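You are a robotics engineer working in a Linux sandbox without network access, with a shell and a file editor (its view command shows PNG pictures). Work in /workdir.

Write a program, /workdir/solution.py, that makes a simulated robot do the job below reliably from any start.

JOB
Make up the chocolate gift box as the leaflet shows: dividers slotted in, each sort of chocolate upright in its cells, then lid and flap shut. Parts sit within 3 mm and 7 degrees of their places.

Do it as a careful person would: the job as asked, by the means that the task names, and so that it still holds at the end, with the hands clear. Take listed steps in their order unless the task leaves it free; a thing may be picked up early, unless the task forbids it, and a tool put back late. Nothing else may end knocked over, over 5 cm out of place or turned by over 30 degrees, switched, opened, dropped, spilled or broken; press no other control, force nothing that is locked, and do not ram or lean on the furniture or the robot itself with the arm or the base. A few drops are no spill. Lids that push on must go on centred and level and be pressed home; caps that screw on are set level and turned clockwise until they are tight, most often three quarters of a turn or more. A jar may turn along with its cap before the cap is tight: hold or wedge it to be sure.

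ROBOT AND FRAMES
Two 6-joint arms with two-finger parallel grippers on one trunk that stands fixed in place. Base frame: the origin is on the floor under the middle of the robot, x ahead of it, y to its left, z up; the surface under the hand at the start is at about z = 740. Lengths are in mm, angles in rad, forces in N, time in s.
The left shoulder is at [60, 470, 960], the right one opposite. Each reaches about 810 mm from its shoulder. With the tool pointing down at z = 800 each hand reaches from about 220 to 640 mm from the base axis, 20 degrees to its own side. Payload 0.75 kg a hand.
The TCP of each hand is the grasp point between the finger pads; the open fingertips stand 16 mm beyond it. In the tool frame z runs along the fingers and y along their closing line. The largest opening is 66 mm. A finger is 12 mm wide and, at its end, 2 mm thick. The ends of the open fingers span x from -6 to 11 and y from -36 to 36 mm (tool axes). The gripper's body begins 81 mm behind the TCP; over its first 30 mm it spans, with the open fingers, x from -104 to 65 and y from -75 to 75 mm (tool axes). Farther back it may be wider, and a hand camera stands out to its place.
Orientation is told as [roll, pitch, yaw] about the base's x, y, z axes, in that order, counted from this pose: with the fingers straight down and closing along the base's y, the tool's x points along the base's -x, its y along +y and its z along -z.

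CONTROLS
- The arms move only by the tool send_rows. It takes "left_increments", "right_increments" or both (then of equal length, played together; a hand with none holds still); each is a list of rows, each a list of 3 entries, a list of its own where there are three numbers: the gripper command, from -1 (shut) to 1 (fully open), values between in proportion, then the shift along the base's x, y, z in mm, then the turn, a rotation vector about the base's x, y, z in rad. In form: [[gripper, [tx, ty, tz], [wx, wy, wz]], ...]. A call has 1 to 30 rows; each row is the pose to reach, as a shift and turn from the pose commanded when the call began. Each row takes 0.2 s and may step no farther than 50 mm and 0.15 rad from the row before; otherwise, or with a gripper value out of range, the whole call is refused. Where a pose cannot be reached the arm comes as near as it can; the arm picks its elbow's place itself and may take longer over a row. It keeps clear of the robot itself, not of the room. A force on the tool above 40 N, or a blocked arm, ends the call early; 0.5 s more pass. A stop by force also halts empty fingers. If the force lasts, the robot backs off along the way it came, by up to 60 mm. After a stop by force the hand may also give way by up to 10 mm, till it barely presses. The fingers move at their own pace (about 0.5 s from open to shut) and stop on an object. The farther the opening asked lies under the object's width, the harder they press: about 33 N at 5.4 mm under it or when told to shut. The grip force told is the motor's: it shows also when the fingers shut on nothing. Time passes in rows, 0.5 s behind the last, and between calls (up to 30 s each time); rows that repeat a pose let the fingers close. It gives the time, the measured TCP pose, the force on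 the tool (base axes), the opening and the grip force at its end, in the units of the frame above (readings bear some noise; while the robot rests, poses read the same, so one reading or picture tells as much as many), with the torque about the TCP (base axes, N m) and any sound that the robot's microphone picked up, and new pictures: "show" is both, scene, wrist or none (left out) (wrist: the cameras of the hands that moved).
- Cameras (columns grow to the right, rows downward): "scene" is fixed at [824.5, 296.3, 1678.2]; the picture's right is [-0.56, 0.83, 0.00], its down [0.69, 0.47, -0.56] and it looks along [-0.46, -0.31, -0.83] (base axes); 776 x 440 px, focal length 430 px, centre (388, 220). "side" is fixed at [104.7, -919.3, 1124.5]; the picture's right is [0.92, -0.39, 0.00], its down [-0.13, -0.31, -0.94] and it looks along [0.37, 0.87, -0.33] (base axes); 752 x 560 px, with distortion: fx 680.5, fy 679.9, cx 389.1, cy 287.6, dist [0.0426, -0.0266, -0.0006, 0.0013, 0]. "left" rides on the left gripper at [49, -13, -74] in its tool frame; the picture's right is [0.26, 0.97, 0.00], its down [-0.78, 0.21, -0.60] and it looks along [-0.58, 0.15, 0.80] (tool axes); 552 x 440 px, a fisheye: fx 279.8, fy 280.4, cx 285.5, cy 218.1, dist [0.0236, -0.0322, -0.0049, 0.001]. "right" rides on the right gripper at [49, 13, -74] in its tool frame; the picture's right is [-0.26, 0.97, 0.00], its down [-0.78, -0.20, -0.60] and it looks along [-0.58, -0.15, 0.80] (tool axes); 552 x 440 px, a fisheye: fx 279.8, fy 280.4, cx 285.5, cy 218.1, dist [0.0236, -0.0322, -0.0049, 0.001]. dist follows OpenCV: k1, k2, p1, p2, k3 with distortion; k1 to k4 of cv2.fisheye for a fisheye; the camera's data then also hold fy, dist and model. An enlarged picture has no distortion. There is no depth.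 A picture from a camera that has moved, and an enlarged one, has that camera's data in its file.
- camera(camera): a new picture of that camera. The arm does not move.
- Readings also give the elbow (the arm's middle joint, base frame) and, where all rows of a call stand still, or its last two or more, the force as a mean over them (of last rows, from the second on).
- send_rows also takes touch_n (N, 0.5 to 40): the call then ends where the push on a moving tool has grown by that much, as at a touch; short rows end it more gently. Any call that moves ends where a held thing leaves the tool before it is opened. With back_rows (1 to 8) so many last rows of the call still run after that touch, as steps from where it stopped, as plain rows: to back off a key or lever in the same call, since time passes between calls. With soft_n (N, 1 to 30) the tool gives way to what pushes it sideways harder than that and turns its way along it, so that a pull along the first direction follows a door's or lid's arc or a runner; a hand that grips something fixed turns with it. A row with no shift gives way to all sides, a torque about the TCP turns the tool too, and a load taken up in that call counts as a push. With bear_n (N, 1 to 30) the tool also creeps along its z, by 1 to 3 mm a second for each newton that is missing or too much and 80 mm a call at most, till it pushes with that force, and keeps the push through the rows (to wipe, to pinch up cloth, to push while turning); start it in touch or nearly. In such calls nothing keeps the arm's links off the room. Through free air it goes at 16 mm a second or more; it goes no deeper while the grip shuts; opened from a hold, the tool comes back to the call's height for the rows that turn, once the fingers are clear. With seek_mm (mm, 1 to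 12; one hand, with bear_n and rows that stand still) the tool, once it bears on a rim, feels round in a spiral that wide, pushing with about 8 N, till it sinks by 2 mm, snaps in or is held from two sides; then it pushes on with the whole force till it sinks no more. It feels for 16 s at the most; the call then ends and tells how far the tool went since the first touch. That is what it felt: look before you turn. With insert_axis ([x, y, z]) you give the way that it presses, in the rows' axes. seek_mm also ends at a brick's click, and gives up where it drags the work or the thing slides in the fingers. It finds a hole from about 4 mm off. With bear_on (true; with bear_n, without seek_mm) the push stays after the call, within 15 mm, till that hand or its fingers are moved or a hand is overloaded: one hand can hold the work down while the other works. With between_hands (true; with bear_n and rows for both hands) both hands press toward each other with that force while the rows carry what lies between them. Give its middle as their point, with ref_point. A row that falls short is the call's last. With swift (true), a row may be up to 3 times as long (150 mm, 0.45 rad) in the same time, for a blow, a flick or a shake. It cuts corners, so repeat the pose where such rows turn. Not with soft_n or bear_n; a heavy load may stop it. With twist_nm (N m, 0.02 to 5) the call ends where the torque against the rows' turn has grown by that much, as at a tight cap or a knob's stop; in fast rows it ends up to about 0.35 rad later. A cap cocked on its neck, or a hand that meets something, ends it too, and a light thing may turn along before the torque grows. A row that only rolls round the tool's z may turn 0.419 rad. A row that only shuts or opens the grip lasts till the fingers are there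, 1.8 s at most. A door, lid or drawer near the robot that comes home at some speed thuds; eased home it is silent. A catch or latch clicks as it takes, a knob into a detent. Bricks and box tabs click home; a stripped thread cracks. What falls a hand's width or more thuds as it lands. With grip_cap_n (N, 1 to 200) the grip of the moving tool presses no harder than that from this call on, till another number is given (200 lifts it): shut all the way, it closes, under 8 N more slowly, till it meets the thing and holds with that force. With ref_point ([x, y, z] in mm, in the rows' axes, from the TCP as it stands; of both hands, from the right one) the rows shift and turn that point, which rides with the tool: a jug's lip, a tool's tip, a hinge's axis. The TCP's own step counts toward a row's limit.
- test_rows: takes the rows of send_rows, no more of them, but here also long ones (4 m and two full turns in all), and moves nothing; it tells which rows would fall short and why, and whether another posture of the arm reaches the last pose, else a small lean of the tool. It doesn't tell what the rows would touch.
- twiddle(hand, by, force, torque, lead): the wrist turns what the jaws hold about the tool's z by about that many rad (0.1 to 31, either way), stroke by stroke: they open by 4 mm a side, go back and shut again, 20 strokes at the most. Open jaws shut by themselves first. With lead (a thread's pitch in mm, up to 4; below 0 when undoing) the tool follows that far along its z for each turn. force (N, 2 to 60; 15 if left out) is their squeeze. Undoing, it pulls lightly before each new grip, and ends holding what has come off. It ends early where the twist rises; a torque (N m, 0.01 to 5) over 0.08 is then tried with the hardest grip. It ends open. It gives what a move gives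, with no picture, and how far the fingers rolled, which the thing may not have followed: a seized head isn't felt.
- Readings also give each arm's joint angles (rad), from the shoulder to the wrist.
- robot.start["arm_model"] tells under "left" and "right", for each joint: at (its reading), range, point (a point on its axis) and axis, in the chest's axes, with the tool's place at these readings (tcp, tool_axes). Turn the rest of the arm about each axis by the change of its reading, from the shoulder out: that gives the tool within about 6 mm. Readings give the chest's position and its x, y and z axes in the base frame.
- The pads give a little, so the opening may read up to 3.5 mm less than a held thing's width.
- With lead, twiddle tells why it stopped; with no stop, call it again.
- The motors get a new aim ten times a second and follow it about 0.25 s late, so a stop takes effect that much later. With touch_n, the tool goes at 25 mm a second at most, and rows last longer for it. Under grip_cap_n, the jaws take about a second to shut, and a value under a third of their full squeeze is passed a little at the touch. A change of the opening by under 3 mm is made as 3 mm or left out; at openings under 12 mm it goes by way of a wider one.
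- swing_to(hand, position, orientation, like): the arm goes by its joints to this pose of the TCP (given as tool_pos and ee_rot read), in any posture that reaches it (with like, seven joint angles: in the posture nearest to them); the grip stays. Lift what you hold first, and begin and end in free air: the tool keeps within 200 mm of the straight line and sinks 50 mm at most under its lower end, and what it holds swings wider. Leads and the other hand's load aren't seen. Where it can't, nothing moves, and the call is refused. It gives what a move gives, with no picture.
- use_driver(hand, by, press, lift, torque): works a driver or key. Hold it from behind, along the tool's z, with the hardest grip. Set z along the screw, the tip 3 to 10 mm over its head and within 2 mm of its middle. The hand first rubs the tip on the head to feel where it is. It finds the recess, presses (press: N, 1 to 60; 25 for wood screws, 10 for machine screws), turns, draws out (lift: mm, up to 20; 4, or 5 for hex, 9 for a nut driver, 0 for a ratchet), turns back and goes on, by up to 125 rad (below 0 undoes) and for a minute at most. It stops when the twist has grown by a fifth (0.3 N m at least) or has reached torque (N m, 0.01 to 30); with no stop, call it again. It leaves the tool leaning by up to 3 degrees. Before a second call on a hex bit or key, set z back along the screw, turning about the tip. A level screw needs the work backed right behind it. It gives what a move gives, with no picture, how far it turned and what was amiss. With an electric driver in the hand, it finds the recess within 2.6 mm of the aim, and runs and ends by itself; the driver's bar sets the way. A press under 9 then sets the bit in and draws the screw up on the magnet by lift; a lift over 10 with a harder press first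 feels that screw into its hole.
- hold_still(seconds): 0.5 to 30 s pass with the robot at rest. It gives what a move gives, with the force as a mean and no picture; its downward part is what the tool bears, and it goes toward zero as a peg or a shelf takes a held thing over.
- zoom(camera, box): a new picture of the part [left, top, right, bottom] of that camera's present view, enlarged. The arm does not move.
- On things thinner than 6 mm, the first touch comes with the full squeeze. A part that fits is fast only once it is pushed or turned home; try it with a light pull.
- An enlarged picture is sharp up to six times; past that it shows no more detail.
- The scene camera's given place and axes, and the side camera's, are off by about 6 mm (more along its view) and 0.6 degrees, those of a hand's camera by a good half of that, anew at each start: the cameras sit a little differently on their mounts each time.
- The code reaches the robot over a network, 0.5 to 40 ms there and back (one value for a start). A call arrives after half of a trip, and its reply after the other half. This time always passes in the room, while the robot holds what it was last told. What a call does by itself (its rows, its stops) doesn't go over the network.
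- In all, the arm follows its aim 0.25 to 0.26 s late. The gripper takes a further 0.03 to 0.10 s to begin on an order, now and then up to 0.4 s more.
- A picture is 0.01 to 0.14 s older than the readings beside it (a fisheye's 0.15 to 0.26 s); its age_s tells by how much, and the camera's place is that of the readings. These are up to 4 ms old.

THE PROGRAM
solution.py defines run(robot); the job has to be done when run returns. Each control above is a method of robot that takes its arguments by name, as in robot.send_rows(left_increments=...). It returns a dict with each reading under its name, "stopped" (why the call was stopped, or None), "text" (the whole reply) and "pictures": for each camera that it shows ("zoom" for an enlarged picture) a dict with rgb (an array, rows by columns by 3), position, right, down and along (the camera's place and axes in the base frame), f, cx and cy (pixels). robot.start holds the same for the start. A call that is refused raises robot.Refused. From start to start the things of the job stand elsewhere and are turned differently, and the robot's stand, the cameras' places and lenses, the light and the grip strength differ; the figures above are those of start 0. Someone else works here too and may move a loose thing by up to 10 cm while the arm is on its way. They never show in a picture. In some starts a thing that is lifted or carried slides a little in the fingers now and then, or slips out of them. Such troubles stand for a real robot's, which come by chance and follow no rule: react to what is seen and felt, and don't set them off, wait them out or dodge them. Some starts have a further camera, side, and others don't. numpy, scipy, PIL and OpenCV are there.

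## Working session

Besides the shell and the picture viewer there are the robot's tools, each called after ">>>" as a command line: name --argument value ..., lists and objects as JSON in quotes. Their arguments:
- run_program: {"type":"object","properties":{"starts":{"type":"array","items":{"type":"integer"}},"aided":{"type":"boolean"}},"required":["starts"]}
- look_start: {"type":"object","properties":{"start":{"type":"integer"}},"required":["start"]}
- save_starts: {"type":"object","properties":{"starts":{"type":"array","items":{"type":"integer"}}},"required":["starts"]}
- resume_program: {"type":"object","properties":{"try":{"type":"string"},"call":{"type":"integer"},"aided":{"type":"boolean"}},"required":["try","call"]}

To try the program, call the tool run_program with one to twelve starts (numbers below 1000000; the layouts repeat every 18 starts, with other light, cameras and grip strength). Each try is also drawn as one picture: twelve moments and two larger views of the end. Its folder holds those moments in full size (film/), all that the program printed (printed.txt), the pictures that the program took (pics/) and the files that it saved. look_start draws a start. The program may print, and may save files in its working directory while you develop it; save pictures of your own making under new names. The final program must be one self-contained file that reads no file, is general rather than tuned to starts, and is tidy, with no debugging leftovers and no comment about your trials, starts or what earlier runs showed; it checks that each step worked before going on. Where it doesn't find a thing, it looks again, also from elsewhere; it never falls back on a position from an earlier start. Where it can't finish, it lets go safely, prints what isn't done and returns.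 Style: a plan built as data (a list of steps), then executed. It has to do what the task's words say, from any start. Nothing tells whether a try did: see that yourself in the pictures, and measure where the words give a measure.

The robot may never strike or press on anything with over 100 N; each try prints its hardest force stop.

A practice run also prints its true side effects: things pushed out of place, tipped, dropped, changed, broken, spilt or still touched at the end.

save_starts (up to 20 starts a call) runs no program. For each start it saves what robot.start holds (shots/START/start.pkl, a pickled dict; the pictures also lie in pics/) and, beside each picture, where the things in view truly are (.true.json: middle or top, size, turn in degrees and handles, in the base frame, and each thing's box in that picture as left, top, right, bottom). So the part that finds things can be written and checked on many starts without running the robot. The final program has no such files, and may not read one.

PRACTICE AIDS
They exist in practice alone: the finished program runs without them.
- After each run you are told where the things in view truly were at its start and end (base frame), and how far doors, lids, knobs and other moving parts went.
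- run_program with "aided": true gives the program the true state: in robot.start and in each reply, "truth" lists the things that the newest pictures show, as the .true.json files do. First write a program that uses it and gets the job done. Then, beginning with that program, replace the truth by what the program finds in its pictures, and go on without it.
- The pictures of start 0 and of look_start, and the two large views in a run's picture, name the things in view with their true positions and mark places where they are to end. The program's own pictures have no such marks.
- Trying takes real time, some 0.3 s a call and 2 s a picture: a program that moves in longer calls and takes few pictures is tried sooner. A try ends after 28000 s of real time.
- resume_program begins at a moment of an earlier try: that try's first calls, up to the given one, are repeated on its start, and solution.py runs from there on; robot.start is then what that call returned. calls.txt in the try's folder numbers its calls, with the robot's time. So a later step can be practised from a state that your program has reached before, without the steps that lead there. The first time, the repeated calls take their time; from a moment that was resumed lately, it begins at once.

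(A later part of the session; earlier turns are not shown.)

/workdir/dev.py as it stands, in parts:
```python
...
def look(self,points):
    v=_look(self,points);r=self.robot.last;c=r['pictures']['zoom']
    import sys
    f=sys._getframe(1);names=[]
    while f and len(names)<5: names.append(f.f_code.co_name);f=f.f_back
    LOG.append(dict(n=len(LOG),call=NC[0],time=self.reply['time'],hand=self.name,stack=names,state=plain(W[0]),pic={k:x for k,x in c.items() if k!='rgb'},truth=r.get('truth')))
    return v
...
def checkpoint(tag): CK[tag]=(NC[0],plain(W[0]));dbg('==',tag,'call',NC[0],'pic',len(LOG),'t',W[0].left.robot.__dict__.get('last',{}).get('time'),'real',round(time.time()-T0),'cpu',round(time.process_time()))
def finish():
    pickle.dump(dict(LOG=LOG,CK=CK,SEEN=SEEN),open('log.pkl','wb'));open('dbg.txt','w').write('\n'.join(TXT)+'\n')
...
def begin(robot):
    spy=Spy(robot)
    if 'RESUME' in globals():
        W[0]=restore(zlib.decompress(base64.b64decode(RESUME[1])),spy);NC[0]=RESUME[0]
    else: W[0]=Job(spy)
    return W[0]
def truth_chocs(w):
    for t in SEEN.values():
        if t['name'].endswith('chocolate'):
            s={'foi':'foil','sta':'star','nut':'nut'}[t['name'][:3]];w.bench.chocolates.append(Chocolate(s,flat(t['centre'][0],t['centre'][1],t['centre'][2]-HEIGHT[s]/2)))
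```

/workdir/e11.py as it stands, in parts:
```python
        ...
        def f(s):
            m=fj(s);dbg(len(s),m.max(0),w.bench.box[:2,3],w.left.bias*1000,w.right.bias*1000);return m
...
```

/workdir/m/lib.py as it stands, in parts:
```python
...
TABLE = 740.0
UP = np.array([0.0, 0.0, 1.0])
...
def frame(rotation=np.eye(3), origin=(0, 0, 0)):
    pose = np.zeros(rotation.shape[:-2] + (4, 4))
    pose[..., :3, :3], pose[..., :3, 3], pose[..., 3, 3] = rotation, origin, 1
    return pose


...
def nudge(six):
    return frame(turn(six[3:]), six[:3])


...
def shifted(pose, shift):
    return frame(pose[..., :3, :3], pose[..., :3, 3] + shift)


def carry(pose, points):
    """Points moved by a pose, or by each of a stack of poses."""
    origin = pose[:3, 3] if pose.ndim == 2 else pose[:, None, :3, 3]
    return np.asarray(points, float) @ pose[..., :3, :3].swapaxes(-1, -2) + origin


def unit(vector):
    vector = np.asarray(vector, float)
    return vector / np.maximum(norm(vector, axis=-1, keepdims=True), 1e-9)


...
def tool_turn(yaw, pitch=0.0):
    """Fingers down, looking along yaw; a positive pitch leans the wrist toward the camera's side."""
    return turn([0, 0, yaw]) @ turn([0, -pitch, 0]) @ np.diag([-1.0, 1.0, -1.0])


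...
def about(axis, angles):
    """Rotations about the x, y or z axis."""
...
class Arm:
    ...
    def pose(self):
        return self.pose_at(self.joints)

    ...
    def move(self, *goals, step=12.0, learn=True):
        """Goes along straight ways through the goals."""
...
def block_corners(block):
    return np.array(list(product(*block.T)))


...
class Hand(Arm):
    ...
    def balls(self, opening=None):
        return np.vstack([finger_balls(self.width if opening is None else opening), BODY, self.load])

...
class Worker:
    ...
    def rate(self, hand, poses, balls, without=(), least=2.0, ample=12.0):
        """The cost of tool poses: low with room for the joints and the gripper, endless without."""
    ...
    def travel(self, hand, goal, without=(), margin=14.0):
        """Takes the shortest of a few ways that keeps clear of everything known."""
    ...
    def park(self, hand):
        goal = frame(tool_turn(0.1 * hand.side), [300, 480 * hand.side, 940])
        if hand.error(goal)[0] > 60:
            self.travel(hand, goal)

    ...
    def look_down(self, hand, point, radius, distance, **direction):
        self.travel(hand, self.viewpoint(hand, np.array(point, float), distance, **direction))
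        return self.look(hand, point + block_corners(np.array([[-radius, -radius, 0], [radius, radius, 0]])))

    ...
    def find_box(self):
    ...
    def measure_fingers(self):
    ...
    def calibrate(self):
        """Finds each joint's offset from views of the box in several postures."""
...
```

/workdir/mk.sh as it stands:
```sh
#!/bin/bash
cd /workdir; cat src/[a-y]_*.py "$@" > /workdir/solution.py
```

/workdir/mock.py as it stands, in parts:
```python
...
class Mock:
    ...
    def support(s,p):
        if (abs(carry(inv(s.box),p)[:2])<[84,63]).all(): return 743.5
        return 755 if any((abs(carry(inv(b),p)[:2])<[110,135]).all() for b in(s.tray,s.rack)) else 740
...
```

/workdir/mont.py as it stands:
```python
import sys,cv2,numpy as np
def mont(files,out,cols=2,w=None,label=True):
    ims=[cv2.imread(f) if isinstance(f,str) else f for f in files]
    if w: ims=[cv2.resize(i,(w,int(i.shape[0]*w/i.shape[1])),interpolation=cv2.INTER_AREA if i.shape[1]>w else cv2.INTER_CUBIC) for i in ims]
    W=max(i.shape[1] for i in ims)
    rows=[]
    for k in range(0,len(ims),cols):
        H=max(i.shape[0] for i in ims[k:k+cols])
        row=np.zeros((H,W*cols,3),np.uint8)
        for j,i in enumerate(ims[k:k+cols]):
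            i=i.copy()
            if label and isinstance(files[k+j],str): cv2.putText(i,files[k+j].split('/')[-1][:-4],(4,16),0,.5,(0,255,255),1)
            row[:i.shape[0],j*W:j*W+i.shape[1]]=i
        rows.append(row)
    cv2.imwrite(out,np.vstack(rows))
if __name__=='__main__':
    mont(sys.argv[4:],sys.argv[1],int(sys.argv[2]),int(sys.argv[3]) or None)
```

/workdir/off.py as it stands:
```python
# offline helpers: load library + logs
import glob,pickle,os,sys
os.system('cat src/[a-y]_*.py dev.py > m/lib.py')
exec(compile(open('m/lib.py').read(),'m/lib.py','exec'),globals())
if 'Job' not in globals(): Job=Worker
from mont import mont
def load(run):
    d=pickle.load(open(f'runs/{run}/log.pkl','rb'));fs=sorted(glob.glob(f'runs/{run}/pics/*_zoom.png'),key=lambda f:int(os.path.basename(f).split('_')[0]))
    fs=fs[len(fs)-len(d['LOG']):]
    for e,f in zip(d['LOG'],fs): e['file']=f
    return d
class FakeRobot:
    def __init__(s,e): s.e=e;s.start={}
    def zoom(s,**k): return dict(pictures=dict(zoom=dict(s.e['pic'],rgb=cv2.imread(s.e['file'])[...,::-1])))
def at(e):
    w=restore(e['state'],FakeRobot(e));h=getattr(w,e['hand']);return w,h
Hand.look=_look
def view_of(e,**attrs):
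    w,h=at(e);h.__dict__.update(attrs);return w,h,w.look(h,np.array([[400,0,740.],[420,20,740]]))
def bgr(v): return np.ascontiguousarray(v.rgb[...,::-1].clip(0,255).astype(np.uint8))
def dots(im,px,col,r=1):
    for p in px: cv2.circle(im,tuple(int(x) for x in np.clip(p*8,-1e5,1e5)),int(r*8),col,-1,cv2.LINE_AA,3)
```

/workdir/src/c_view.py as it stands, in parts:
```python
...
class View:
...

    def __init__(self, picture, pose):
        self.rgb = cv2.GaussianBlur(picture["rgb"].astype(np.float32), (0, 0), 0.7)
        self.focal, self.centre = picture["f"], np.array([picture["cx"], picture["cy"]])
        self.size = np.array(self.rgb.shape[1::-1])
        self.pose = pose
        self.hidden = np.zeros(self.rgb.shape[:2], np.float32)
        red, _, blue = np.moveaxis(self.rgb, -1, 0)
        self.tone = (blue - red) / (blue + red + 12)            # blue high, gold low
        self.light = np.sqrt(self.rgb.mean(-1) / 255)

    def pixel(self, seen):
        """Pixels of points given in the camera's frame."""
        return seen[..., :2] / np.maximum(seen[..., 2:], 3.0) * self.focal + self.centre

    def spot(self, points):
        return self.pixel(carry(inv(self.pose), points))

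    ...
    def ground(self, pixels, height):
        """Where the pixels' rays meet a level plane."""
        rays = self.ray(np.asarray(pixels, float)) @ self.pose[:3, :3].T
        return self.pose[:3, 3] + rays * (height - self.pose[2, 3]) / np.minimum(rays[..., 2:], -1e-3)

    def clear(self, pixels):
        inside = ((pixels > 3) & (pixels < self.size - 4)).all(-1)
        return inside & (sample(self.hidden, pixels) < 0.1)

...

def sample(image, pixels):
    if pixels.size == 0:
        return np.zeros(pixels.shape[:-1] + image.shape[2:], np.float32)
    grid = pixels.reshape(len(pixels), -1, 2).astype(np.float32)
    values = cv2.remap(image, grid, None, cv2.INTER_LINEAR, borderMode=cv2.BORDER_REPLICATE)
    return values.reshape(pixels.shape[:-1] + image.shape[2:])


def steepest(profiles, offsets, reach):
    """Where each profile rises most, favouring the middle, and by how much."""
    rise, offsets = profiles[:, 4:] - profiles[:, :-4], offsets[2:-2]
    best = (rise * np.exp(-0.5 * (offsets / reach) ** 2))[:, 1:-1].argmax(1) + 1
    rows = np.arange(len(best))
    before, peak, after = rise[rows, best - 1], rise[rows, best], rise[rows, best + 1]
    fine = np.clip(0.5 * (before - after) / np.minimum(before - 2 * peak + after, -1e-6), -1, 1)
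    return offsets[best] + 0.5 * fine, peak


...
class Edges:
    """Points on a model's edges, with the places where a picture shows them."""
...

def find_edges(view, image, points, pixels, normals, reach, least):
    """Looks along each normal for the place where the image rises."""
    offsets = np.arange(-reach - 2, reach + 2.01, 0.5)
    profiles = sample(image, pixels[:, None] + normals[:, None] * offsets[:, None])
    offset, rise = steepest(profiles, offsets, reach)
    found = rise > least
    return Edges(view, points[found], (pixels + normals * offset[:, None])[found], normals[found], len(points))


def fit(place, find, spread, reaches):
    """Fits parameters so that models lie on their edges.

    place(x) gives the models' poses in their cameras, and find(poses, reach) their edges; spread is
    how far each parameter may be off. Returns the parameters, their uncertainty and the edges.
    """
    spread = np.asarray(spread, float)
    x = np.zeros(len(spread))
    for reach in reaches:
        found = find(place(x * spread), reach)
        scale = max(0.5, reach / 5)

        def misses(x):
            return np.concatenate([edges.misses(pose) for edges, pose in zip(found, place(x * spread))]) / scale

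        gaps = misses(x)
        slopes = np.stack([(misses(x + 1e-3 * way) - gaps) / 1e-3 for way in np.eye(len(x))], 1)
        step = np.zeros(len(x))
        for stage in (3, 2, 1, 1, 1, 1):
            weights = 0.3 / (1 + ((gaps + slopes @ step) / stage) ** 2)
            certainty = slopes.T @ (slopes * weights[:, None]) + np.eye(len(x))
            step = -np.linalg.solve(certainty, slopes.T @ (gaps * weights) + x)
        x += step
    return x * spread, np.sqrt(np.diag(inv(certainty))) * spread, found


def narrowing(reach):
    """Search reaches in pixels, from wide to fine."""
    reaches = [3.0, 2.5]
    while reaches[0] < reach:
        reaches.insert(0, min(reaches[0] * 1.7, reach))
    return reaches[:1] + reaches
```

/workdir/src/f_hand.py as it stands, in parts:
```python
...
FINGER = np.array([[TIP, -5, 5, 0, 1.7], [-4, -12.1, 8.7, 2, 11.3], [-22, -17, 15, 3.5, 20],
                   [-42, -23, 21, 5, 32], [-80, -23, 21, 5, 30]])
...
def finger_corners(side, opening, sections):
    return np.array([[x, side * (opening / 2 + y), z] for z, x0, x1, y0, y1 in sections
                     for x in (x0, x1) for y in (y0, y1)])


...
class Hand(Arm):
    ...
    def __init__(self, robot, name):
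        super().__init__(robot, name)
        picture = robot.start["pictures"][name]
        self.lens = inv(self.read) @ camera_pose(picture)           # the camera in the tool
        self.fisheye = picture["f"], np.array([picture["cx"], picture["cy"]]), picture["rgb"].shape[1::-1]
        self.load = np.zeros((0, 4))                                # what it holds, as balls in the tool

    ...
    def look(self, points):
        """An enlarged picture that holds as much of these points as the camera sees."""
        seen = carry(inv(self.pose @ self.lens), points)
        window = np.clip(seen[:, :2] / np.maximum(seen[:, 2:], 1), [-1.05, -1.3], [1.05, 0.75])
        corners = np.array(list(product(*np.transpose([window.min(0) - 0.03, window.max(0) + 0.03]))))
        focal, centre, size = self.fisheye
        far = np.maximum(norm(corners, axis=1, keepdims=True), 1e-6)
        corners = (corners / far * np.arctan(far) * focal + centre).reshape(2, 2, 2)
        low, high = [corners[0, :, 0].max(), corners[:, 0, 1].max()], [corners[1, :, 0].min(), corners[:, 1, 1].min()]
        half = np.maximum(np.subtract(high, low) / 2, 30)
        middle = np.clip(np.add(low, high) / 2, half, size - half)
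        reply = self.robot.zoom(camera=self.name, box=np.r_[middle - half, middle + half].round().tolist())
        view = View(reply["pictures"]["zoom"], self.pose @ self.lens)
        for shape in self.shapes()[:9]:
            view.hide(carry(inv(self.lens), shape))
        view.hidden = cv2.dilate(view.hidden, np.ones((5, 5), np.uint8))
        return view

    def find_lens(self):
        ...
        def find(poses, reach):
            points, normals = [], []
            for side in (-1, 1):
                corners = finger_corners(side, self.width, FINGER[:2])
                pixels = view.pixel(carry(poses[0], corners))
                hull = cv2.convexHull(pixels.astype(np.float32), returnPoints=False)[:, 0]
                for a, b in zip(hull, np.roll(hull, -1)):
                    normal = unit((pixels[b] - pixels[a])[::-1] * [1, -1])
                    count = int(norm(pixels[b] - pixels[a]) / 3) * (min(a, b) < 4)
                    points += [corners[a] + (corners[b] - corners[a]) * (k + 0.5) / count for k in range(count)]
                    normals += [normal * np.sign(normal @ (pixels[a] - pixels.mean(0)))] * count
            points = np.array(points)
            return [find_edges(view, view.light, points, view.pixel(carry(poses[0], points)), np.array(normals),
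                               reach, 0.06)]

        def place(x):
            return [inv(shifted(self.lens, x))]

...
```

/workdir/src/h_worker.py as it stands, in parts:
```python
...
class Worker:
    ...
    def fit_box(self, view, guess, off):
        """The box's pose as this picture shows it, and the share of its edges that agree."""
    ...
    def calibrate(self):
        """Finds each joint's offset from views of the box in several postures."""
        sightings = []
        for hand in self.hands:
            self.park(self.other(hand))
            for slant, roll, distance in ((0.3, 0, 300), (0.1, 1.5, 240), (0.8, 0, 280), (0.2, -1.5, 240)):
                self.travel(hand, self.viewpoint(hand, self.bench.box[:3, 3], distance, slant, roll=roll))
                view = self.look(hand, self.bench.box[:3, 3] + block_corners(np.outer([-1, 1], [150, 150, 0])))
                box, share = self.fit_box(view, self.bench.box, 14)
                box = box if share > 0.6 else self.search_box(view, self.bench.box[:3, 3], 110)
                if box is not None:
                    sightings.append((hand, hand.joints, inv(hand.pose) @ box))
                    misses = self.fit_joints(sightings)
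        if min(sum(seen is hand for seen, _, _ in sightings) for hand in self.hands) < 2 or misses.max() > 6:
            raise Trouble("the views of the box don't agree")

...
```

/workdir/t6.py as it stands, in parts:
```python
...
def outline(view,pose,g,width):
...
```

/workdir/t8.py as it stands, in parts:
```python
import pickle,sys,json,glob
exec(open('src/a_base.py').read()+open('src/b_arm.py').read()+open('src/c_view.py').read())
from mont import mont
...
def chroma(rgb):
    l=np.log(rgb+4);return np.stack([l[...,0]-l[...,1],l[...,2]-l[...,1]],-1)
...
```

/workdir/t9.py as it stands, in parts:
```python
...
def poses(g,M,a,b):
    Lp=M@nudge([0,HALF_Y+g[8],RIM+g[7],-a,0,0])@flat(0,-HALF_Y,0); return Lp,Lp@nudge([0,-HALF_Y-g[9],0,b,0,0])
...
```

View /workdir/v/a.png

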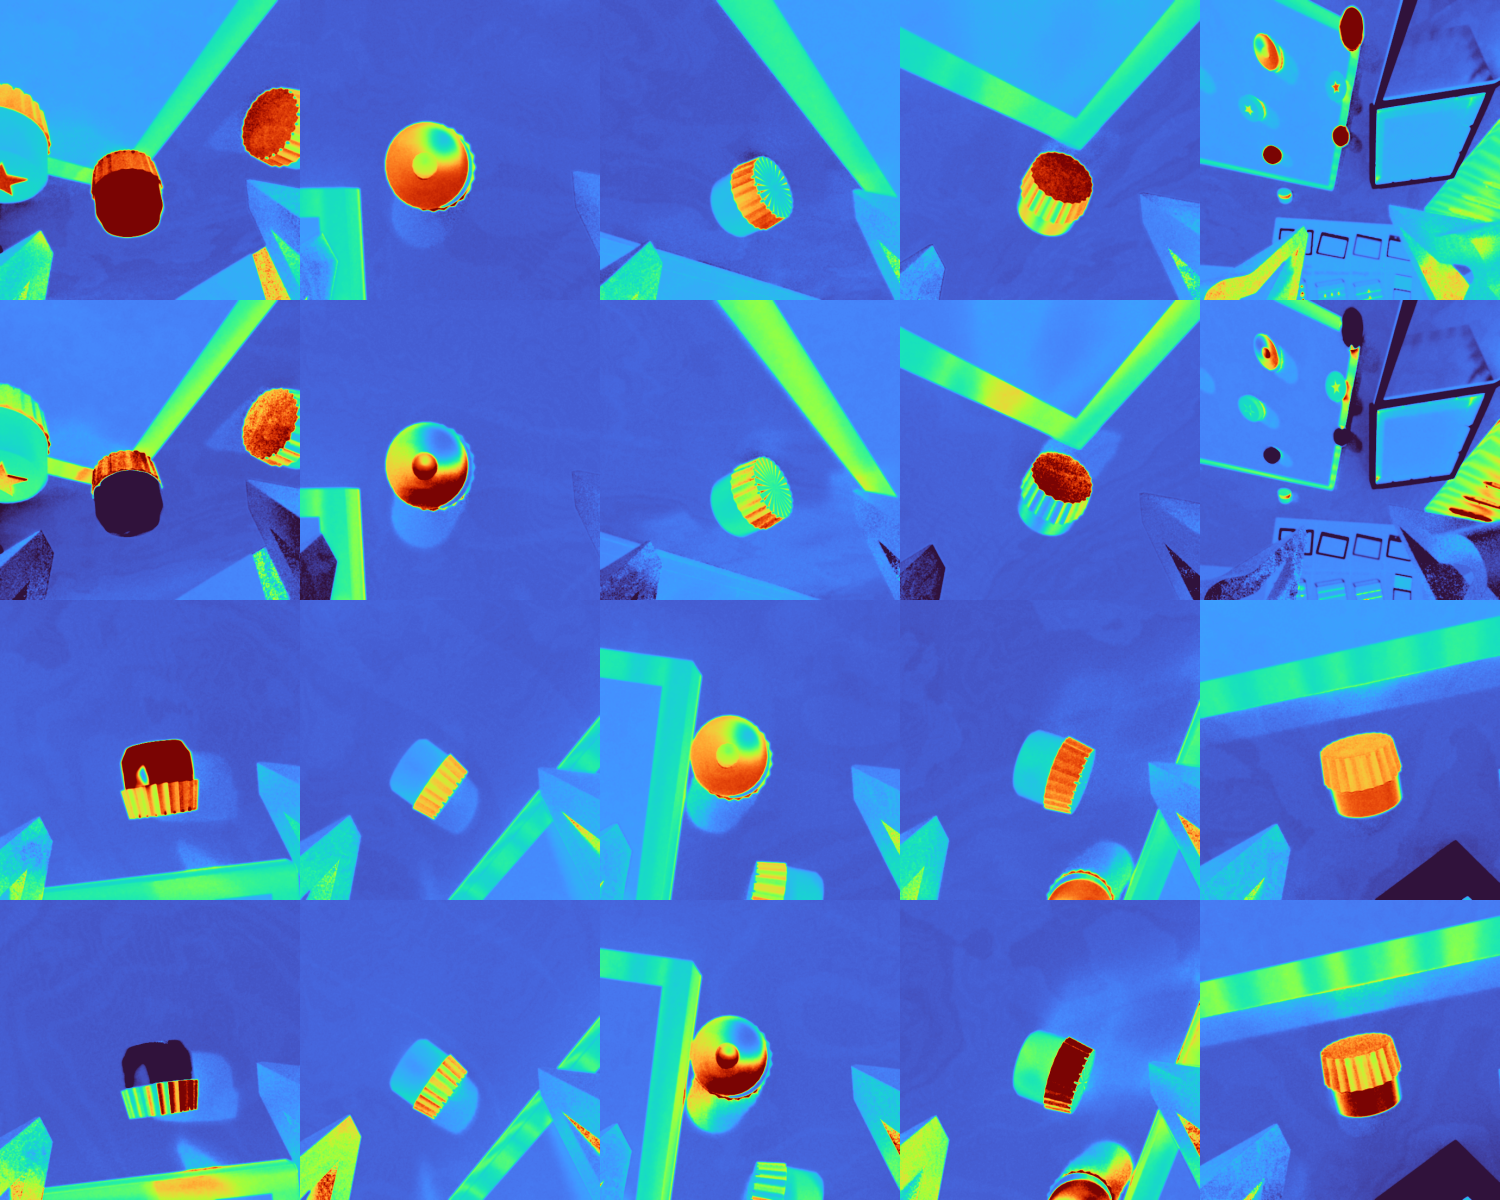

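```bash
cd /workdir; python3 - <<'E'
import re
s=open('src/c_view.py').read()
s=s.replace('''    def __init__(self, picture, pose):
''','''    def __init__(self, picture, pose, tint):
''')
s=s.replace('''        self.light = np.sqrt(self.rgb.mean(-1) / 255)
''','''        self.light = np.sqrt(self.rgb.mean(-1) / 255)
        logs = np.log(self.rgb + 4)
        self.chroma = logs[..., ::2] - logs[..., 1:2] - np.float32(tint)    # red and blue over green; table: zero
        self.yellow = -self.chroma[..., 1]
        self.ruddy = self.chroma[..., 0] - 0.15 * self.yellow
''')
s=s.replace('''    def clear(self, pixels):''','''    def plan(self, height):
        """Where each pixel's ray meets a level plane."""
        return self.ground(np.stack(np.meshgrid(*map(np.arange, self.size)), -1), height)

    def clear(self, pixels):''')
s=s.replace('''    rise, offsets = profiles[:, 4:] - profiles[:, :-4], offsets[2:-2]
''','''    rise, offsets = profiles[:, 4:] - profiles[:, :-4], offsets[2:-2]
    if rise.ndim == 3:
        rise = np.tanh(3 * norm(rise, axis=2)) / 3
''').replace('"""Where each profile rises most, favouring the middle, and by how much."""','"""Where each profile rises most (or changes most, if in colour), favouring the middle, and by how much."""')
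s=s.replace('''def sample(image, pixels):''','''def ramp(values, low, high):
    return np.clip((values - low) / (high - low), 0, 1)


def sample(image, pixels):''')
s=s.replace('''def find_edges(view''','''def outline(view, pose, corners, spacing=3.0):
    """Points on the outline of a convex shape, their pixels and the outward normals there."""
    pixels = view.pixel(carry(pose, corners))
    hull = cv2.convexHull(pixels.astype(np.float32), returnPoints=False)[:, 0]
    ahead = np.roll(hull, -1)
    sides = pixels[ahead] - pixels[hull]
    run = np.r_[0, np.cumsum(norm(sides, axis=1))]
    side, share = np.divmod(np.interp(np.arange(0.5, run[-1], spacing), run, np.arange(len(run))), 1)
    side = side.astype(int)
    points = corners[hull[side]] + (corners[ahead[side]] - corners[hull[side]]) * share[:, None]
    return points, view.pixel(carry(pose, points)), unit(sides[side, ::-1] * [1, -1])


def find_edges(view''')
open('src/c_view.py','w').write(s)
s=open('src/f_hand.py').read()
s=s.replace("self.pose @ self.lens)\n        for shape","self.pose @ self.lens, self.tint)\n        for shape")
s=s.replace("        self.load =","        self.tint = np.zeros(2)                                     # the table's colour in this camera\n        self.load =")
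a=s.index("            points, normals = [], []");b=s.index("        def place(x):")
s=s[:a]+'''            tips = [outline(view, poses[0], finger_corners(side, self.width, FINGER[:2])) for side in (-1, 1)]
            points, pixels, normals = map(np.vstack, zip(*tips))
            free = points[:, 2] > FINGER[1, 0] + 0.01
            return [find_edges(view, view.light, points[free], pixels[free], normals[free], reach, 0.06)]

'''+s[b:]
s+='''
    def find_tint(self, view):
        """Measures the table's colour: it is the bluest thing around, the box apart."""
        x, y, _ = np.moveaxis(view.plan(TABLE), -1, 0)
        around = (x > 220) & (x < 560) & (abs(y) < 400) & (view.hidden == 0) & (view.tone < 0.25) & (view.light > 0.55)
        bluest = around & (view.tone > np.percentile(view.tone[around], 70))
        self.tint = self.tint + np.median(view.chroma[bluest], 0)
'''
open('src/f_hand.py','w').write(s)
s=open('src/h_worker.py').read()
s=s.replace('''                box, share = self.fit_box(view, self.bench.box, 14)
''','''                if roll == 0 and slant < 0.5:
                    hand.find_tint(view)
                box, share = self.fit_box(view, self.bench.box, 14)
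''')
open('src/h_worker.py','w').write(s)
E
cat > src/e_choc.py <<'E'


# ------------------------------------------------------------------ chocolates

HEIGHT = {"foil": 27.0, "star": 25.0, "nut": 24.0}
CUP_RADIUS, CUP_TOP, BODY_RADIUS = 13.5, 10.5, 12.25
CIRCLE = np.stack([np.cos(np.arange(24) * np.pi / 12), np.sin(np.arange(24) * np.pi / 12)], 1)


def lathed(*profile):
    return np.array([[*(radius * way), z] for radius, z in profile for way in CIRCLE])


# Each sort as convex pieces from the bottom up: (colour, corners).
CUP = ("cocoa", lathed((12.0, 0), (CUP_RADIUS, CUP_TOP)))
PIECES = {"foil": [CUP, ("red", lathed((BODY_RADIUS, CUP_TOP), (BODY_RADIUS, 21), (10, 27)))],
          "star": [CUP, ("cream", lathed((BODY_RADIUS, CUP_TOP), (BODY_RADIUS, 22), (11, 24.5))),
                   ("star", lathed((4.3, 25)))],
          "nut": [CUP, ("cocoa", lathed((BODY_RADIUS, CUP_TOP), (BODY_RADIUS, 18), (9, 20.5), (4, 21.5))),
                  ("orange", lathed((3, 21.5), (2.4, 23), (1, 24)))]}
SOLE = lathed((10.5, 0))
POSTURES = ([np.eye(3), about(0, np.pi)]
            + [about(2, yaw) @ about(1, np.pi / 2) for yaw in np.radians(np.arange(0, 360, 22.5))])


@dataclass(eq=False)
class Chocolate:
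    """The pose has its origin under the cup and z toward the top."""
    sort: str
    pose: np.ndarray

    @property
    def middle(self):
        return carry(self.pose, [0, 0, HEIGHT[self.sort] / 2])

    @property
    def axis(self):
        return self.pose[:3, 2]


def resting(sort, posture, place):
    """The pose of a chocolate that rests in this posture with its middle over a point of its support."""
    half = HEIGHT[sort] / 2
    return frame(posture, place + UP * (half if abs(posture[2, 2]) > 0.7 else CUP_RADIUS) - half * posture[:, 2])


def chocolate_hull(sort, margin=0.5):
    return lathed((CUP_RADIUS + margin, -margin), (CUP_RADIUS + margin, HEIGHT[sort] + margin))


def layers(sort, pose):
    """A chocolate's pieces from the back to the front, for a pose in the camera's frame."""
    height = inv(pose)[2, 3]
    cup, body, *garnish = PIECES[sort]
    if height > CUP_TOP + 8:
        return [cup, body] + garnish * int(height > 45 or sort == "nut")
    return garnish * (sort == "nut") + [body, cup] + [(sort + " sole", SOLE)] * int(height < -8)


def colour_evidence(view):
    """For each colour of a chocolate, how much each pixel speaks for it rather than for the background."""
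    red, dark = ramp(view.ruddy, 0.85, 1.15), ramp(view.light, 0.62, 0.48)
    cocoa = ramp(view.ruddy + 0.1 * dark, 0.32, 0.46) * (1 - red)
    bright = ramp(view.light, 0.42, 0.55) * (1 - cocoa) * (1 - red)
    cream = bright * ramp(view.yellow, 0.14, 0.27) * ramp(view.yellow, 0.85, 0.6)
    orange = ramp(view.light, 0.5, 0.62) * ramp(view.yellow, 0.5, 0.7) * ramp(view.ruddy, 0.6, 0.45)
    maps = {"cocoa": 1.8 * cocoa + 0.8 * red - 0.8, "red": 2.2 * red + 0.8 * cocoa - 1,
            "cream": 1.1 * cream - 0.6, "orange": 5 * orange - 1.5, "star": 3 * cocoa - 0.5,
            "foil sole": 1.5 * np.maximum(cocoa, red) - 0.6, "star sole": 1.2 * np.maximum(cocoa, cream) - 0.4}
    maps["nut sole"] = maps["cocoa"]
    return {colour: (image * (view.hidden == 0)).astype(np.float32) for colour, image in maps.items()}


def painted(view, sort, pose, size, to_patch):
    """Masks of the colours that a chocolate shows in a patch of the picture."""
    labels, pieces = np.zeros((size, size), np.uint8), layers(sort, pose)
    for number, (_, corners) in enumerate(pieces, 1):
        pixels = 16 * to_patch(view.pixel(carry(pose, corners)))
        cv2.fillConvexPoly(labels, cv2.convexHull(pixels.astype(np.int32)), number, shift=4)
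    return [(colour, (labels == number).astype(np.float32)) for number, (colour, _) in enumerate(pieces, 1)]


def match_chocolate(view, evidence, guesses, within):
    """Slides each guess over the picture; returns (score, chocolate) pairs, the best first. A fair score is 0.5."""
    seen = carry(inv(view.pose), guesses[0].middle)
    way = unit(seen)
    across = unit(np.cross([0, 1, 0], way))
    axes = np.stack([across, np.cross(way, across)])
    pixel = view.pixel(seen)
    stretch = (view.pixel(seen + axes) - pixel)                     # pixels for each mm across the view
    steps = np.arange(-24 - within, 24.5 + within)
    grid = pixel + np.stack(np.meshgrid(steps, steps), -1) @ stretch
    patches = {colour: sample(image, grid) * view.clear(grid) for colour, image in evidence.items()}
    to_patch = lambda pixels: (pixels - pixel) @ inv(stretch) + 24
    matches = []
    for guess in guesses:
        masks = painted(view, guess.sort, inv(view.pose) @ guess.pose, 49, to_patch)
        scores = sum(cv2.matchTemplate(patches[colour], mask, cv2.TM_CCORR) for colour, mask in masks) / 600
        shift = (np.array(np.unravel_index(scores.argmax(), scores.shape))[::-1] - within) @ axes @ view.pose[:3, :3].T
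        sight = guess.middle + shift - view.pose[:3, 3]
        level = shift - sight * shift[2] / min(sight[2], -0.3 * norm(sight))
        matches.append((scores.max(), Chocolate(guess.sort, shifted(guess.pose, level))))
    return sorted(matches, key=lambda match: -match[0])


def chocolate_edges(view, sort, pose, reach):
    """The outlines of a chocolate's pieces, where a picture shows them."""
    spacing = max(1.5, 0.8 * view.focal / pose[2, 3])
    images = {"cocoa": ramp(view.ruddy, 0.6, 0.15), "red": ramp(view.ruddy, 1.3, 0.5),
              "cream": np.dstack([view.light, view.chroma]), "orange": 2 * ramp(view.light, 0.8, 0.3)}
    pieces = [piece for piece in layers(sort, pose) if piece[0] in images]
    hulls = [cv2.convexHull(view.pixel(carry(pose, corners)).astype(np.float32)) for _, corners in pieces]
    found = []
    for k, (colour, corners) in enumerate(pieces):
        points, pixels, normals = outline(view, pose, corners, spacing)
        over = [np.array([cv2.pointPolygonTest(hull, tuple(pixel), True) > -1 for pixel in pixels]) for hull in hulls]
        shown = view.clear(pixels) & ~np.any(over[k + 1:], 0)
        image = images[colour]
        for behind in range(k):
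            if colour == "cocoa":
                inner = shown & over[behind]
                shown &= ~inner
                if pieces[behind][0] in ("red", "cream"):
                    image_behind = -images["red"] if pieces[behind][0] == "red" else image
                    found.append(find_edges(view, image_behind, points[inner], pixels[inner], normals[inner], reach, 0.1))
        found.append(find_edges(view, image, points[shown], pixels[shown], normals[shown], reach, 0.06))
    return Edges(view, *(np.vstack([getattr(edges, name) for edges in found]) for name in ("points", "pixels", "normals")),
                 sum(edges.expected for edges in found))


def fit_chocolate(view, guess, spread):
    """Fits a chocolate's outlines. Spread: how far it may be off along and about the base's axes."""
    def moved(x):
        return nudge(np.r_[guess.middle + x[:3], x[3:]]) @ shifted(guess.pose, -guess.middle)

    scale = view.focal / norm(guess.middle - view.pose[:3, 3])
    x, _, found = fit(lambda x: [inv(view.pose) @ moved(x)],
                      lambda poses, reach: [chocolate_edges(view, guess.sort, poses[0], reach)],
                      spread, narrowing(max(2.5 * scale, 4))[:-1], grain=max(0.5, 0.3 * scale))
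    misses = abs(found[0].misses(inv(view.pose) @ moved(x)))
    return Chocolate(guess.sort, moved(x)), (misses < max(0.7 * scale, 1.2)).sum() / max(found[0].expected, 30)
E
python3 - <<'E'
s=open('/workdir/src/c_view.py').read()
s=s.replace("def fit(place, find, spread, reaches):","def fit(place, find, spread, reaches, grain=0.5):").replace("scale = max(0.5, reach / 5)","scale = max(grain, reach / 5)")
open('/workdir/src/c_view.py','w').write(s)
E
cat >> off.py <<'E'
def tints(d):
    out={}
    for e in d['LOG']:
        if 'calibrate' in e['stack'] and e['hand'] not in out:
            w,h,v=view_of(e,tint=np.zeros(2));h.find_tint(v);out[e['hand']]=h.tint
    return out
def draw_choc(im,v,c,col=(0,255,0),T=None):
    P=inv(v.pose)@c.pose
    for colour,corners in layers(c.sort,P):
        cv2.polylines(im,[cv2.convexHull((v.pixel(carry(P,corners))*16).astype(np.int32))],True,col,1,cv2.LINE_AA,4)
def crop(im,px,r,size=300):
    M=np.array([[size/2/r,0,size/2-px[0]*size/2/r],[0,size/2/r,size/2-px[1]*size/2/r]]);return cv2.warpAffine(im,M,(size,size),flags=cv2.INTER_LINEAR)
E
cat > t12.py <<'E'
exec(open('off.py').read())
ims=[]
for run in ('019_start3','019_start12'):
    d=load(run);T=tints(d);print({k:v*100 for k,v in T.items()})
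    tr=[t for t in d['SEEN'].values() if t['name'].endswith('chocolate')]
    for k,e in enumerate(d['LOG'][19:]):
        w,h,v=view_of(e,tint=T[e['hand']]);c=w.bench.chocolates[k];t0=time.time()
        ev=colour_evidence(v);place=np.r_[c.middle[:2],755 if c.middle[2]>760 else 740]
        g=[Chocolate(s,resting(s,p,place)) for s in HEIGHT for p in POSTURES]
        m=match_chocolate(v,ev,g,14);t1=time.time()
        best={}
        for s,x in m: best.setdefault((x.sort,round(x.axis[2])),(s,x))
        x=m[0][1];f,sh=fit_chocolate(v,x,[3,3,4,.1,.1,.3])
        print(k,c.sort,tr[k].get('tilt'),[(a,round(float(b[0]),2)) for a,b in list(best.items())[:3]],f.middle-c.middle,f.axis*57,round(sh,2),round(t1-t0,2),round(time.time()-t1,2))
        im=bgr(v);draw_choc(im,v,f);ims.append(crop(im,v.spot(f.middle),120))
mont(ims,'v/a.png',5,300)
print(tr[0])
E
python3 t12.py
```

```text
{'left': array([-6.3,  4.6]), 'right': array([-9.1,  7.4])}
0 foil 0 [(('foil', 1), 1.4), (('foil', 0), 0.97), (('foil', -1), 0.37)] [3.6 2.8 2.5] [-0.9  0.4 57. ] 0.79 0.07 0.02
1 star 0 [(('star', 1), 0.44), (('star', -1), 0.17), (('star', 0), -0.12)] [ 3.3  0.4 11. ] [-3.3 -1.1 56.9] 0.97 0.07 0.02
2 nut 0 [(('nut', 1), 0.68), (('star', -1), 0.58), (('nut', -1), 0.56)] [6.6 1.7 8.4] [-7.6  0.8 56.5] 0.93 0.06 0.02
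3 star 0 [(('star', 1), 0.67), (('star', -1), 0.21), (('star', 0), 0.13)] [ 5.5 -4.2  8.7] [ 1.9 -4.1 56.8] 0.97 0.07 0.02
4 nut 0 [(('nut', 1), 0.9), (('nut', -1), 0.7), (('nut', 0), 0.67)] [ 3.8 -2.9 13.6] [-2.6 -3.2 56.9] 0.91 0.06 0.02
5 foil 0 [(('foil', 1), 1.18), (('foil', 0), 0.77), (('foil', -1), 0.68)] [6.6 0.1 7.3] [-2.4 -1.  56.9] 0.97 0.07 0.02
6 foil 0 [(('foil', 1), 0.98), (('foil', -1), 0.73), (('foil', 0), 0.6)] [8.1 0.7 1.4] [ 2.6 -0.2 56.9] 0.92 0.06 0.02
7 nut 0 [(('nut', 1), 0.86), (('nut', -1), 0.65), (('star', -1), 0.62)] [7.3 2.3 8.6] [-8.4 -0.1 56.4] 0.94 0.06 0.02
8 star 96 [(('star', 0), 0.53), (('nut', 0), 0.06), (('star', -1), 0.02)] [ 4.  -1.1  3.1] [56.7  2.3 -5.8] 0.83 0.07 0.02
9 nut 90 [(('nut', 0), 0.87), (('nut', -1), 0.8), (('nut', 1), 0.71)] [1.7 4.1 7.6] [ 20.8 -52.6  -7.4] 0.81 0.07 0.02
{'left': array([-8.4,  0.8]), 'right': array([-3. ,  0.6])}
0 foil 90 [(('foil', 0), 0.94), (('foil', -1), 0.77), (('foil', 1), 0.54)] [5.1 1.8 2.8] [-57.    0.9  -0. ] 0.76 0.06 0.02
1 star 0 [(('star', 1), 0.33), (('star', -1), 0.08), (('star', 0), -0.22)] [ 2.2 -1.2  9.5] [-2.4 -2.4 56.9] 0.9 0.06 0.02
2 nut 0 [(('nut', 1), 0.98), (('nut', -1), 0.8), (('nut', 0), 0.77)] [-3.1 -2.4 14.2] [-0.2 -0.7 57. ] 0.92 0.06 0.02
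3 star 96 [(('star', 0), 0.17), (('star', -1), 0.17), (('nut', 0), 0.06)] [ 5.9 -3.6  5.1] [ -1.5 -56.7  -5.8] 0.78 0.06 0.02
4 nut 90 [(('nut', 0), 1.09), (('nut', -1), 1.07), (('foil', -1), 0.98)] [ 2.4 -1.  12.1] [ 2.1 56.7 -5.9] 0.92 0.06 0.02
5 foil 0 [(('foil', 1), 1.12), (('foil', 0), 0.72), (('foil', -1), 0.7)] [ 3.5 -1.2  6.2] [-1.5 -1.  57. ] 0.97 0.06 0.02
6 foil 0 [(('foil', 1), 1.09), (('foil', 0), 0.76), (('foil', -1), 0.49)] [10.1 -4.4  4.4] [-2.9  0.  56.9] 0.97 0.07 0.02
7 nut 0 [(('nut', 1), 0.62), (('star', -1), 0.53), (('foil', -1), 0.5)] [3.6 1.3 6.5] [-6.7  2.2 56.6] 0.94 0.06 0.02
8 star 96 [(('star', 0), 0.77), (('star', -1), 0.62), (('star', 1), 0.21)] [ 7.1 -4.   6.4] [-56.2   2.8  -9. ] 0.75 0.06 0.02
9 nut 90 [(('nut', 0), 1.13), (('nut', -1), 1.07), (('nut', 1), 0.95)] [-2.8 -3.5  5.8] [56.4  5.3 -6.6] 0.92 0.07 0.02
{'name': 'foiled chocolate', 'centre': [301.0, -182.0, 754.0], 'size': [27.0, 27.0, 27.0], 'yaw': 90.0, 'tilt': 90, 'foot_top_z': [734.0, 773.0]}
```

View /workdir/v/a.png

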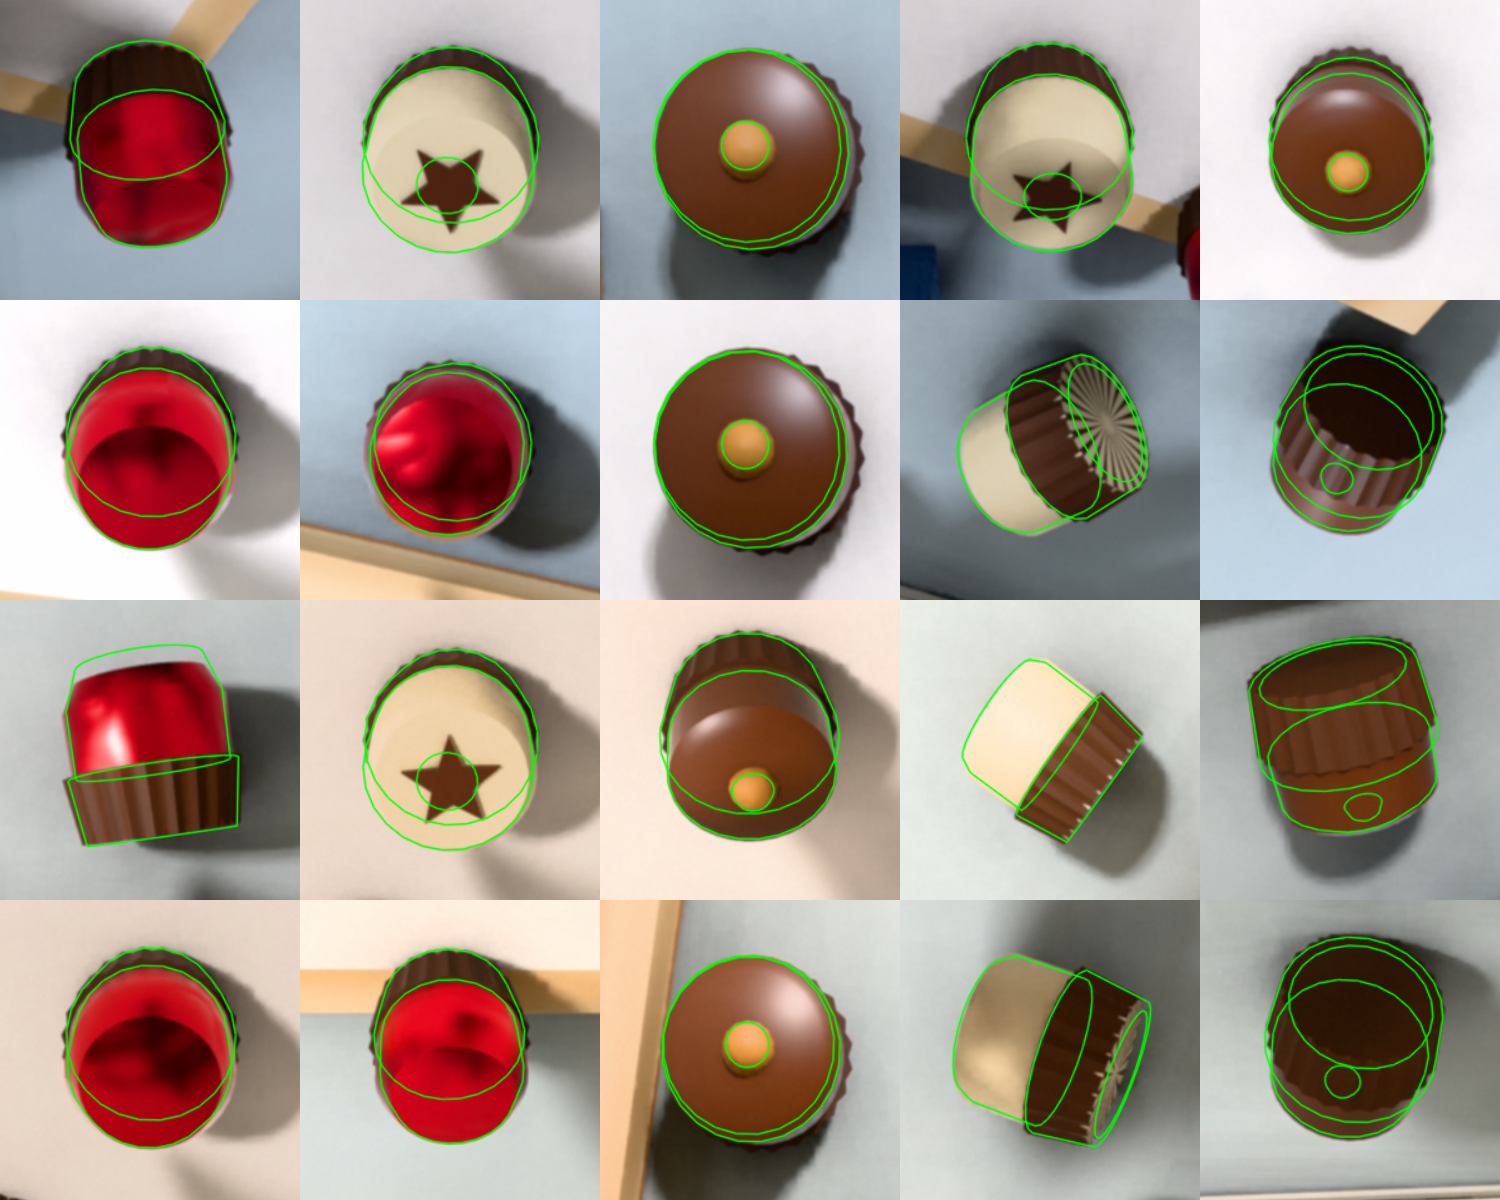

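```bash
cd /workdir; cat > e12.py <<'E'
Job=Worker
def run(robot):
    w=begin(robot)
    try:
        w.measure_fingers();w.find_box();w.calibrate();checkpoint('cal')
        w.look_down(w.right,(440,-250,TABLE),200,330)
        w.park(w.left);truth_chocs(w);R=w.right
        for k,c in enumerate(w.bench.chocolates):
            if k not in (0,1,2,3,4,5): continue
            az=np.arctan2(*(c.middle-R.shoulder)[1::-1])
            Rs=np.array([tool_turn(az+y,p) for y in(0,.8,-.8,1.6,-1.6) for p in ((.4,.25) if c.middle[2]>760 else (-.3,-.45,0))]);G=frame(Rs,c.middle-Rs[:,:,2]*60)
            cost=w.rate(R,G,R.balls(),least=10,ample=20)
            if np.isfinite(cost.min()):
                G=G[cost.argmin()];w.travel(R,G)
                for d in ((0,-35,0),(0,0,0),(0,35,0),(0,0,-50)):
                    R.move(shifted(G,G[:3,:3]@d));w.k=k;w.look(R,c.middle+block_corners(np.outer([-1,1],[26,26,10])))
    finally: finish()
E
./mk.sh dev.py e12.py
```

```text
(no output)
```

>>> run_program --starts '[12]' --aided true

```text
start 12: the program ran to its end; ended at 125 s after 86 calls; force stops 0; side effects: none; picture: runs/020_start12/film.png
truly, at the start (base frame, mm): chocolate gift box middle [407.0, 43.0, 757.0], turned 33.0 degrees; long divider middle [542.0, 330.0, 766.0], turned -99.0 degrees; long divider middle [501.0, 337.0, 766.0], turned -99.0 degrees; short divider middle [460.0, 343.0, 766.0], turned -99.0 degrees; short divider middle [418.0, 350.0, 766.0], turned -99.0 degrees; short divider middle [377.0, 357.0, 766.0], turned -99.0 degrees; foiled chocolate middle [301.0, -182.0, 754.0], turned 90.0 degrees; star chocolate middle [506.0, -319.0, 767.0], turned 27.0 degrees; nut chocolate middle [377.0, -308.0, 767.0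], turned -60.0 degrees; star chocolate middle [476.0, -452.0, 753.0], turned 11.0 degrees; nut chocolate middle [404.0, -104.0, 753.0], turned 179.0 degrees; foiled chocolate middle [452.0, -295.0, 768.0], turned -123.0 degrees; foiled chocolate middle [559.0, -332.0, 768.0], turned -92.0 degrees; nut chocolate middle [321.0, -374.0, 752.0], turned -16.0 degrees; star chocolate middle [293.0, -325.0, 753.0], turned -95.0 degrees; nut chocolate middle [596.0, -200.0, 753.0], turned 95.0 degrees
truly, at the end (base frame, mm): chocolate gift box middle [407.0, 43.0, 757.0], turned 33.0 degrees; long divider middle [542.0, 330.0, 766.0], turned -99.0 degrees; long divider middle [501.0, 337.0, 766.0], turned -99.0 degrees; short divider middle [460.0, 343.0, 766.0], turned -99.0 degrees; short divider middle [418.0, 350.0, 766.0], turned -99.0 degrees; short divider middle [377.0, 357.0, 766.0], turned -99.0 degrees; foiled chocolate middle [301.0, -182.0, 754.0], turned 90.0 degrees; star chocolate middle [506.0, -319.0, 767.0], turned 27.0 degrees; nut chocolate middle [377.0, -308.0, 767.0], turned -60.0 degrees; star chocolate middle [476.0, -452.0, 753.0], turned 11.0 degrees; nut chocolate middle [499.0, -75.0, 754.0], turned 6.0 degrees; foiled chocolate middle [452.0, -295.0, 768.0], turned -123.0 degrees; foiled chocolate middle [559.0, -332.0, 768.0], turned -92.0 degrees; nut chocolate middle [321.0, -374.0, 752.0], turned -16.0 degrees; star chocolate middle [293.0, -325.0, 753.0], turned -95.0 degrees; nut chocolate middle [596.0, -200.0, 753.0], turned 95.0 degrees
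```

```bash
cd /workdir; cat > t13.py <<'E'
exec(open('off.py').read())
d=load('020_start12');T=tints(d)
ims=[];D={}
for e in d['LOG'][12:]:
    w,h,v=view_of(e,tint=T[e['hand']]);c=w.bench.chocolates[w.k]
    ev=colour_evidence(v);place=np.r_[c.middle[:2],755 if c.middle[2]>760 else 740]
    g=[Chocolate(s,resting(s,p,place)) for s in HEIGHT for p in POSTURES]
    m=match_chocolate(v,ev,g,14);x=m[0][1];f,sh=fit_chocolate(v,x,[3,3,4,.1,.1,.3])
    print(w.k,c.sort,round(float(m[0][0]),2),f.middle-c.middle,f.axis*57,round(sh,2))
    im=bgr(v);ims.append(crop(im,v.spot(f.middle),3.2*v.focal/norm(f.middle-v.pose[:3,3])*7))
mont(ims,'v/a.png',8,200)
E
python3 t13.py
```

```text
0 foil 0.92 [ 7.6 -1.4  3.5] [-57.    0.5  -2.3] 0.67
0 foil 1.02 [3.9 2.7 4. ] [-57.    0.5  -2. ] 0.74
0 foil 1.09 [2.8 3.1 7. ] [-56.2  -0.7  -9.3] 0.75
0 foil 1.03 [ 6.   0.4 10.2] [-56.8   0.6  -4.3] 0.68
1 star 0.36 [ 1.3 -7.3 10.2] [-1.5 -2.8 56.9] 0.87
1 star 0.49 [-1.  -0.6  9.7] [-2.2 -0.9 57. ] 0.87
1 star 0.52 [-2.4  3.3  9.6] [-1.8  1.3 57. ] 0.89
1 star 0.42 [-2.5 -4.3 16.2] [-2.  -0.4 57. ] 0.88
2 nut 0.89 [-0.4 -5.8 15.2] [-1.6 -0.3 57. ] 0.94
2 nut 1.0 [-4.  -1.6 15.6] [ 0.4 -0.3 57. ] 0.93
2 nut 0.98 [-2.4  1.7 12.3] [-2.2 -0.3 57. ] 0.83
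2 nut 0.92 [ 3.3 -2.8 12.8] [-3.5 -1.6 56.9] 0.81
3 star 0.17 [ 3.2 -6.   6.5] [ -0.6 -56.6  -6.6] 0.8
3 star 0.24 [ 0.8  0.4 11.3] [ -1.3 -56.8  -4.8] 0.62
3 star 0.18 [3.2 1.6 4.3] [ -1.4 -56.5  -7.2] 0.78
3 star 0.17 [3.7 2.6 2.3] [  3.4  -4.5 -56.7] 0.32
4 nut 1.05 [ 5.5 -3.8 13.7] [ 1.9 56.7 -5.4] 0.88
4 nut -0.64 [ -7.  -20.4  -1. ] [ -0.9  -0.6 -57. ] 0.02
4 nut -0.53 [22.4 -6.6 -0.5] [  0.  -0. -57.] 0.0
4 nut -0.6 [ -2.8 -18.7   0.3] [ -0.1  -0.4 -57. ] 0.06
5 foil 1.21 [ 4.8 -3.5  4.6] [ 0.2 -3.7 56.9] 0.97
5 foil 1.31 [2.3 0.1 3.9] [-0.3 -2.2 57. ] 0.99
5 foil 1.34 [2.1 0.4 3.4] [-0.5 -0.4 57. ] 0.99
5 foil 1.28 [ 2.3 -2.9  8.8] [-0.9 -1.9 57. ] 1.0
```

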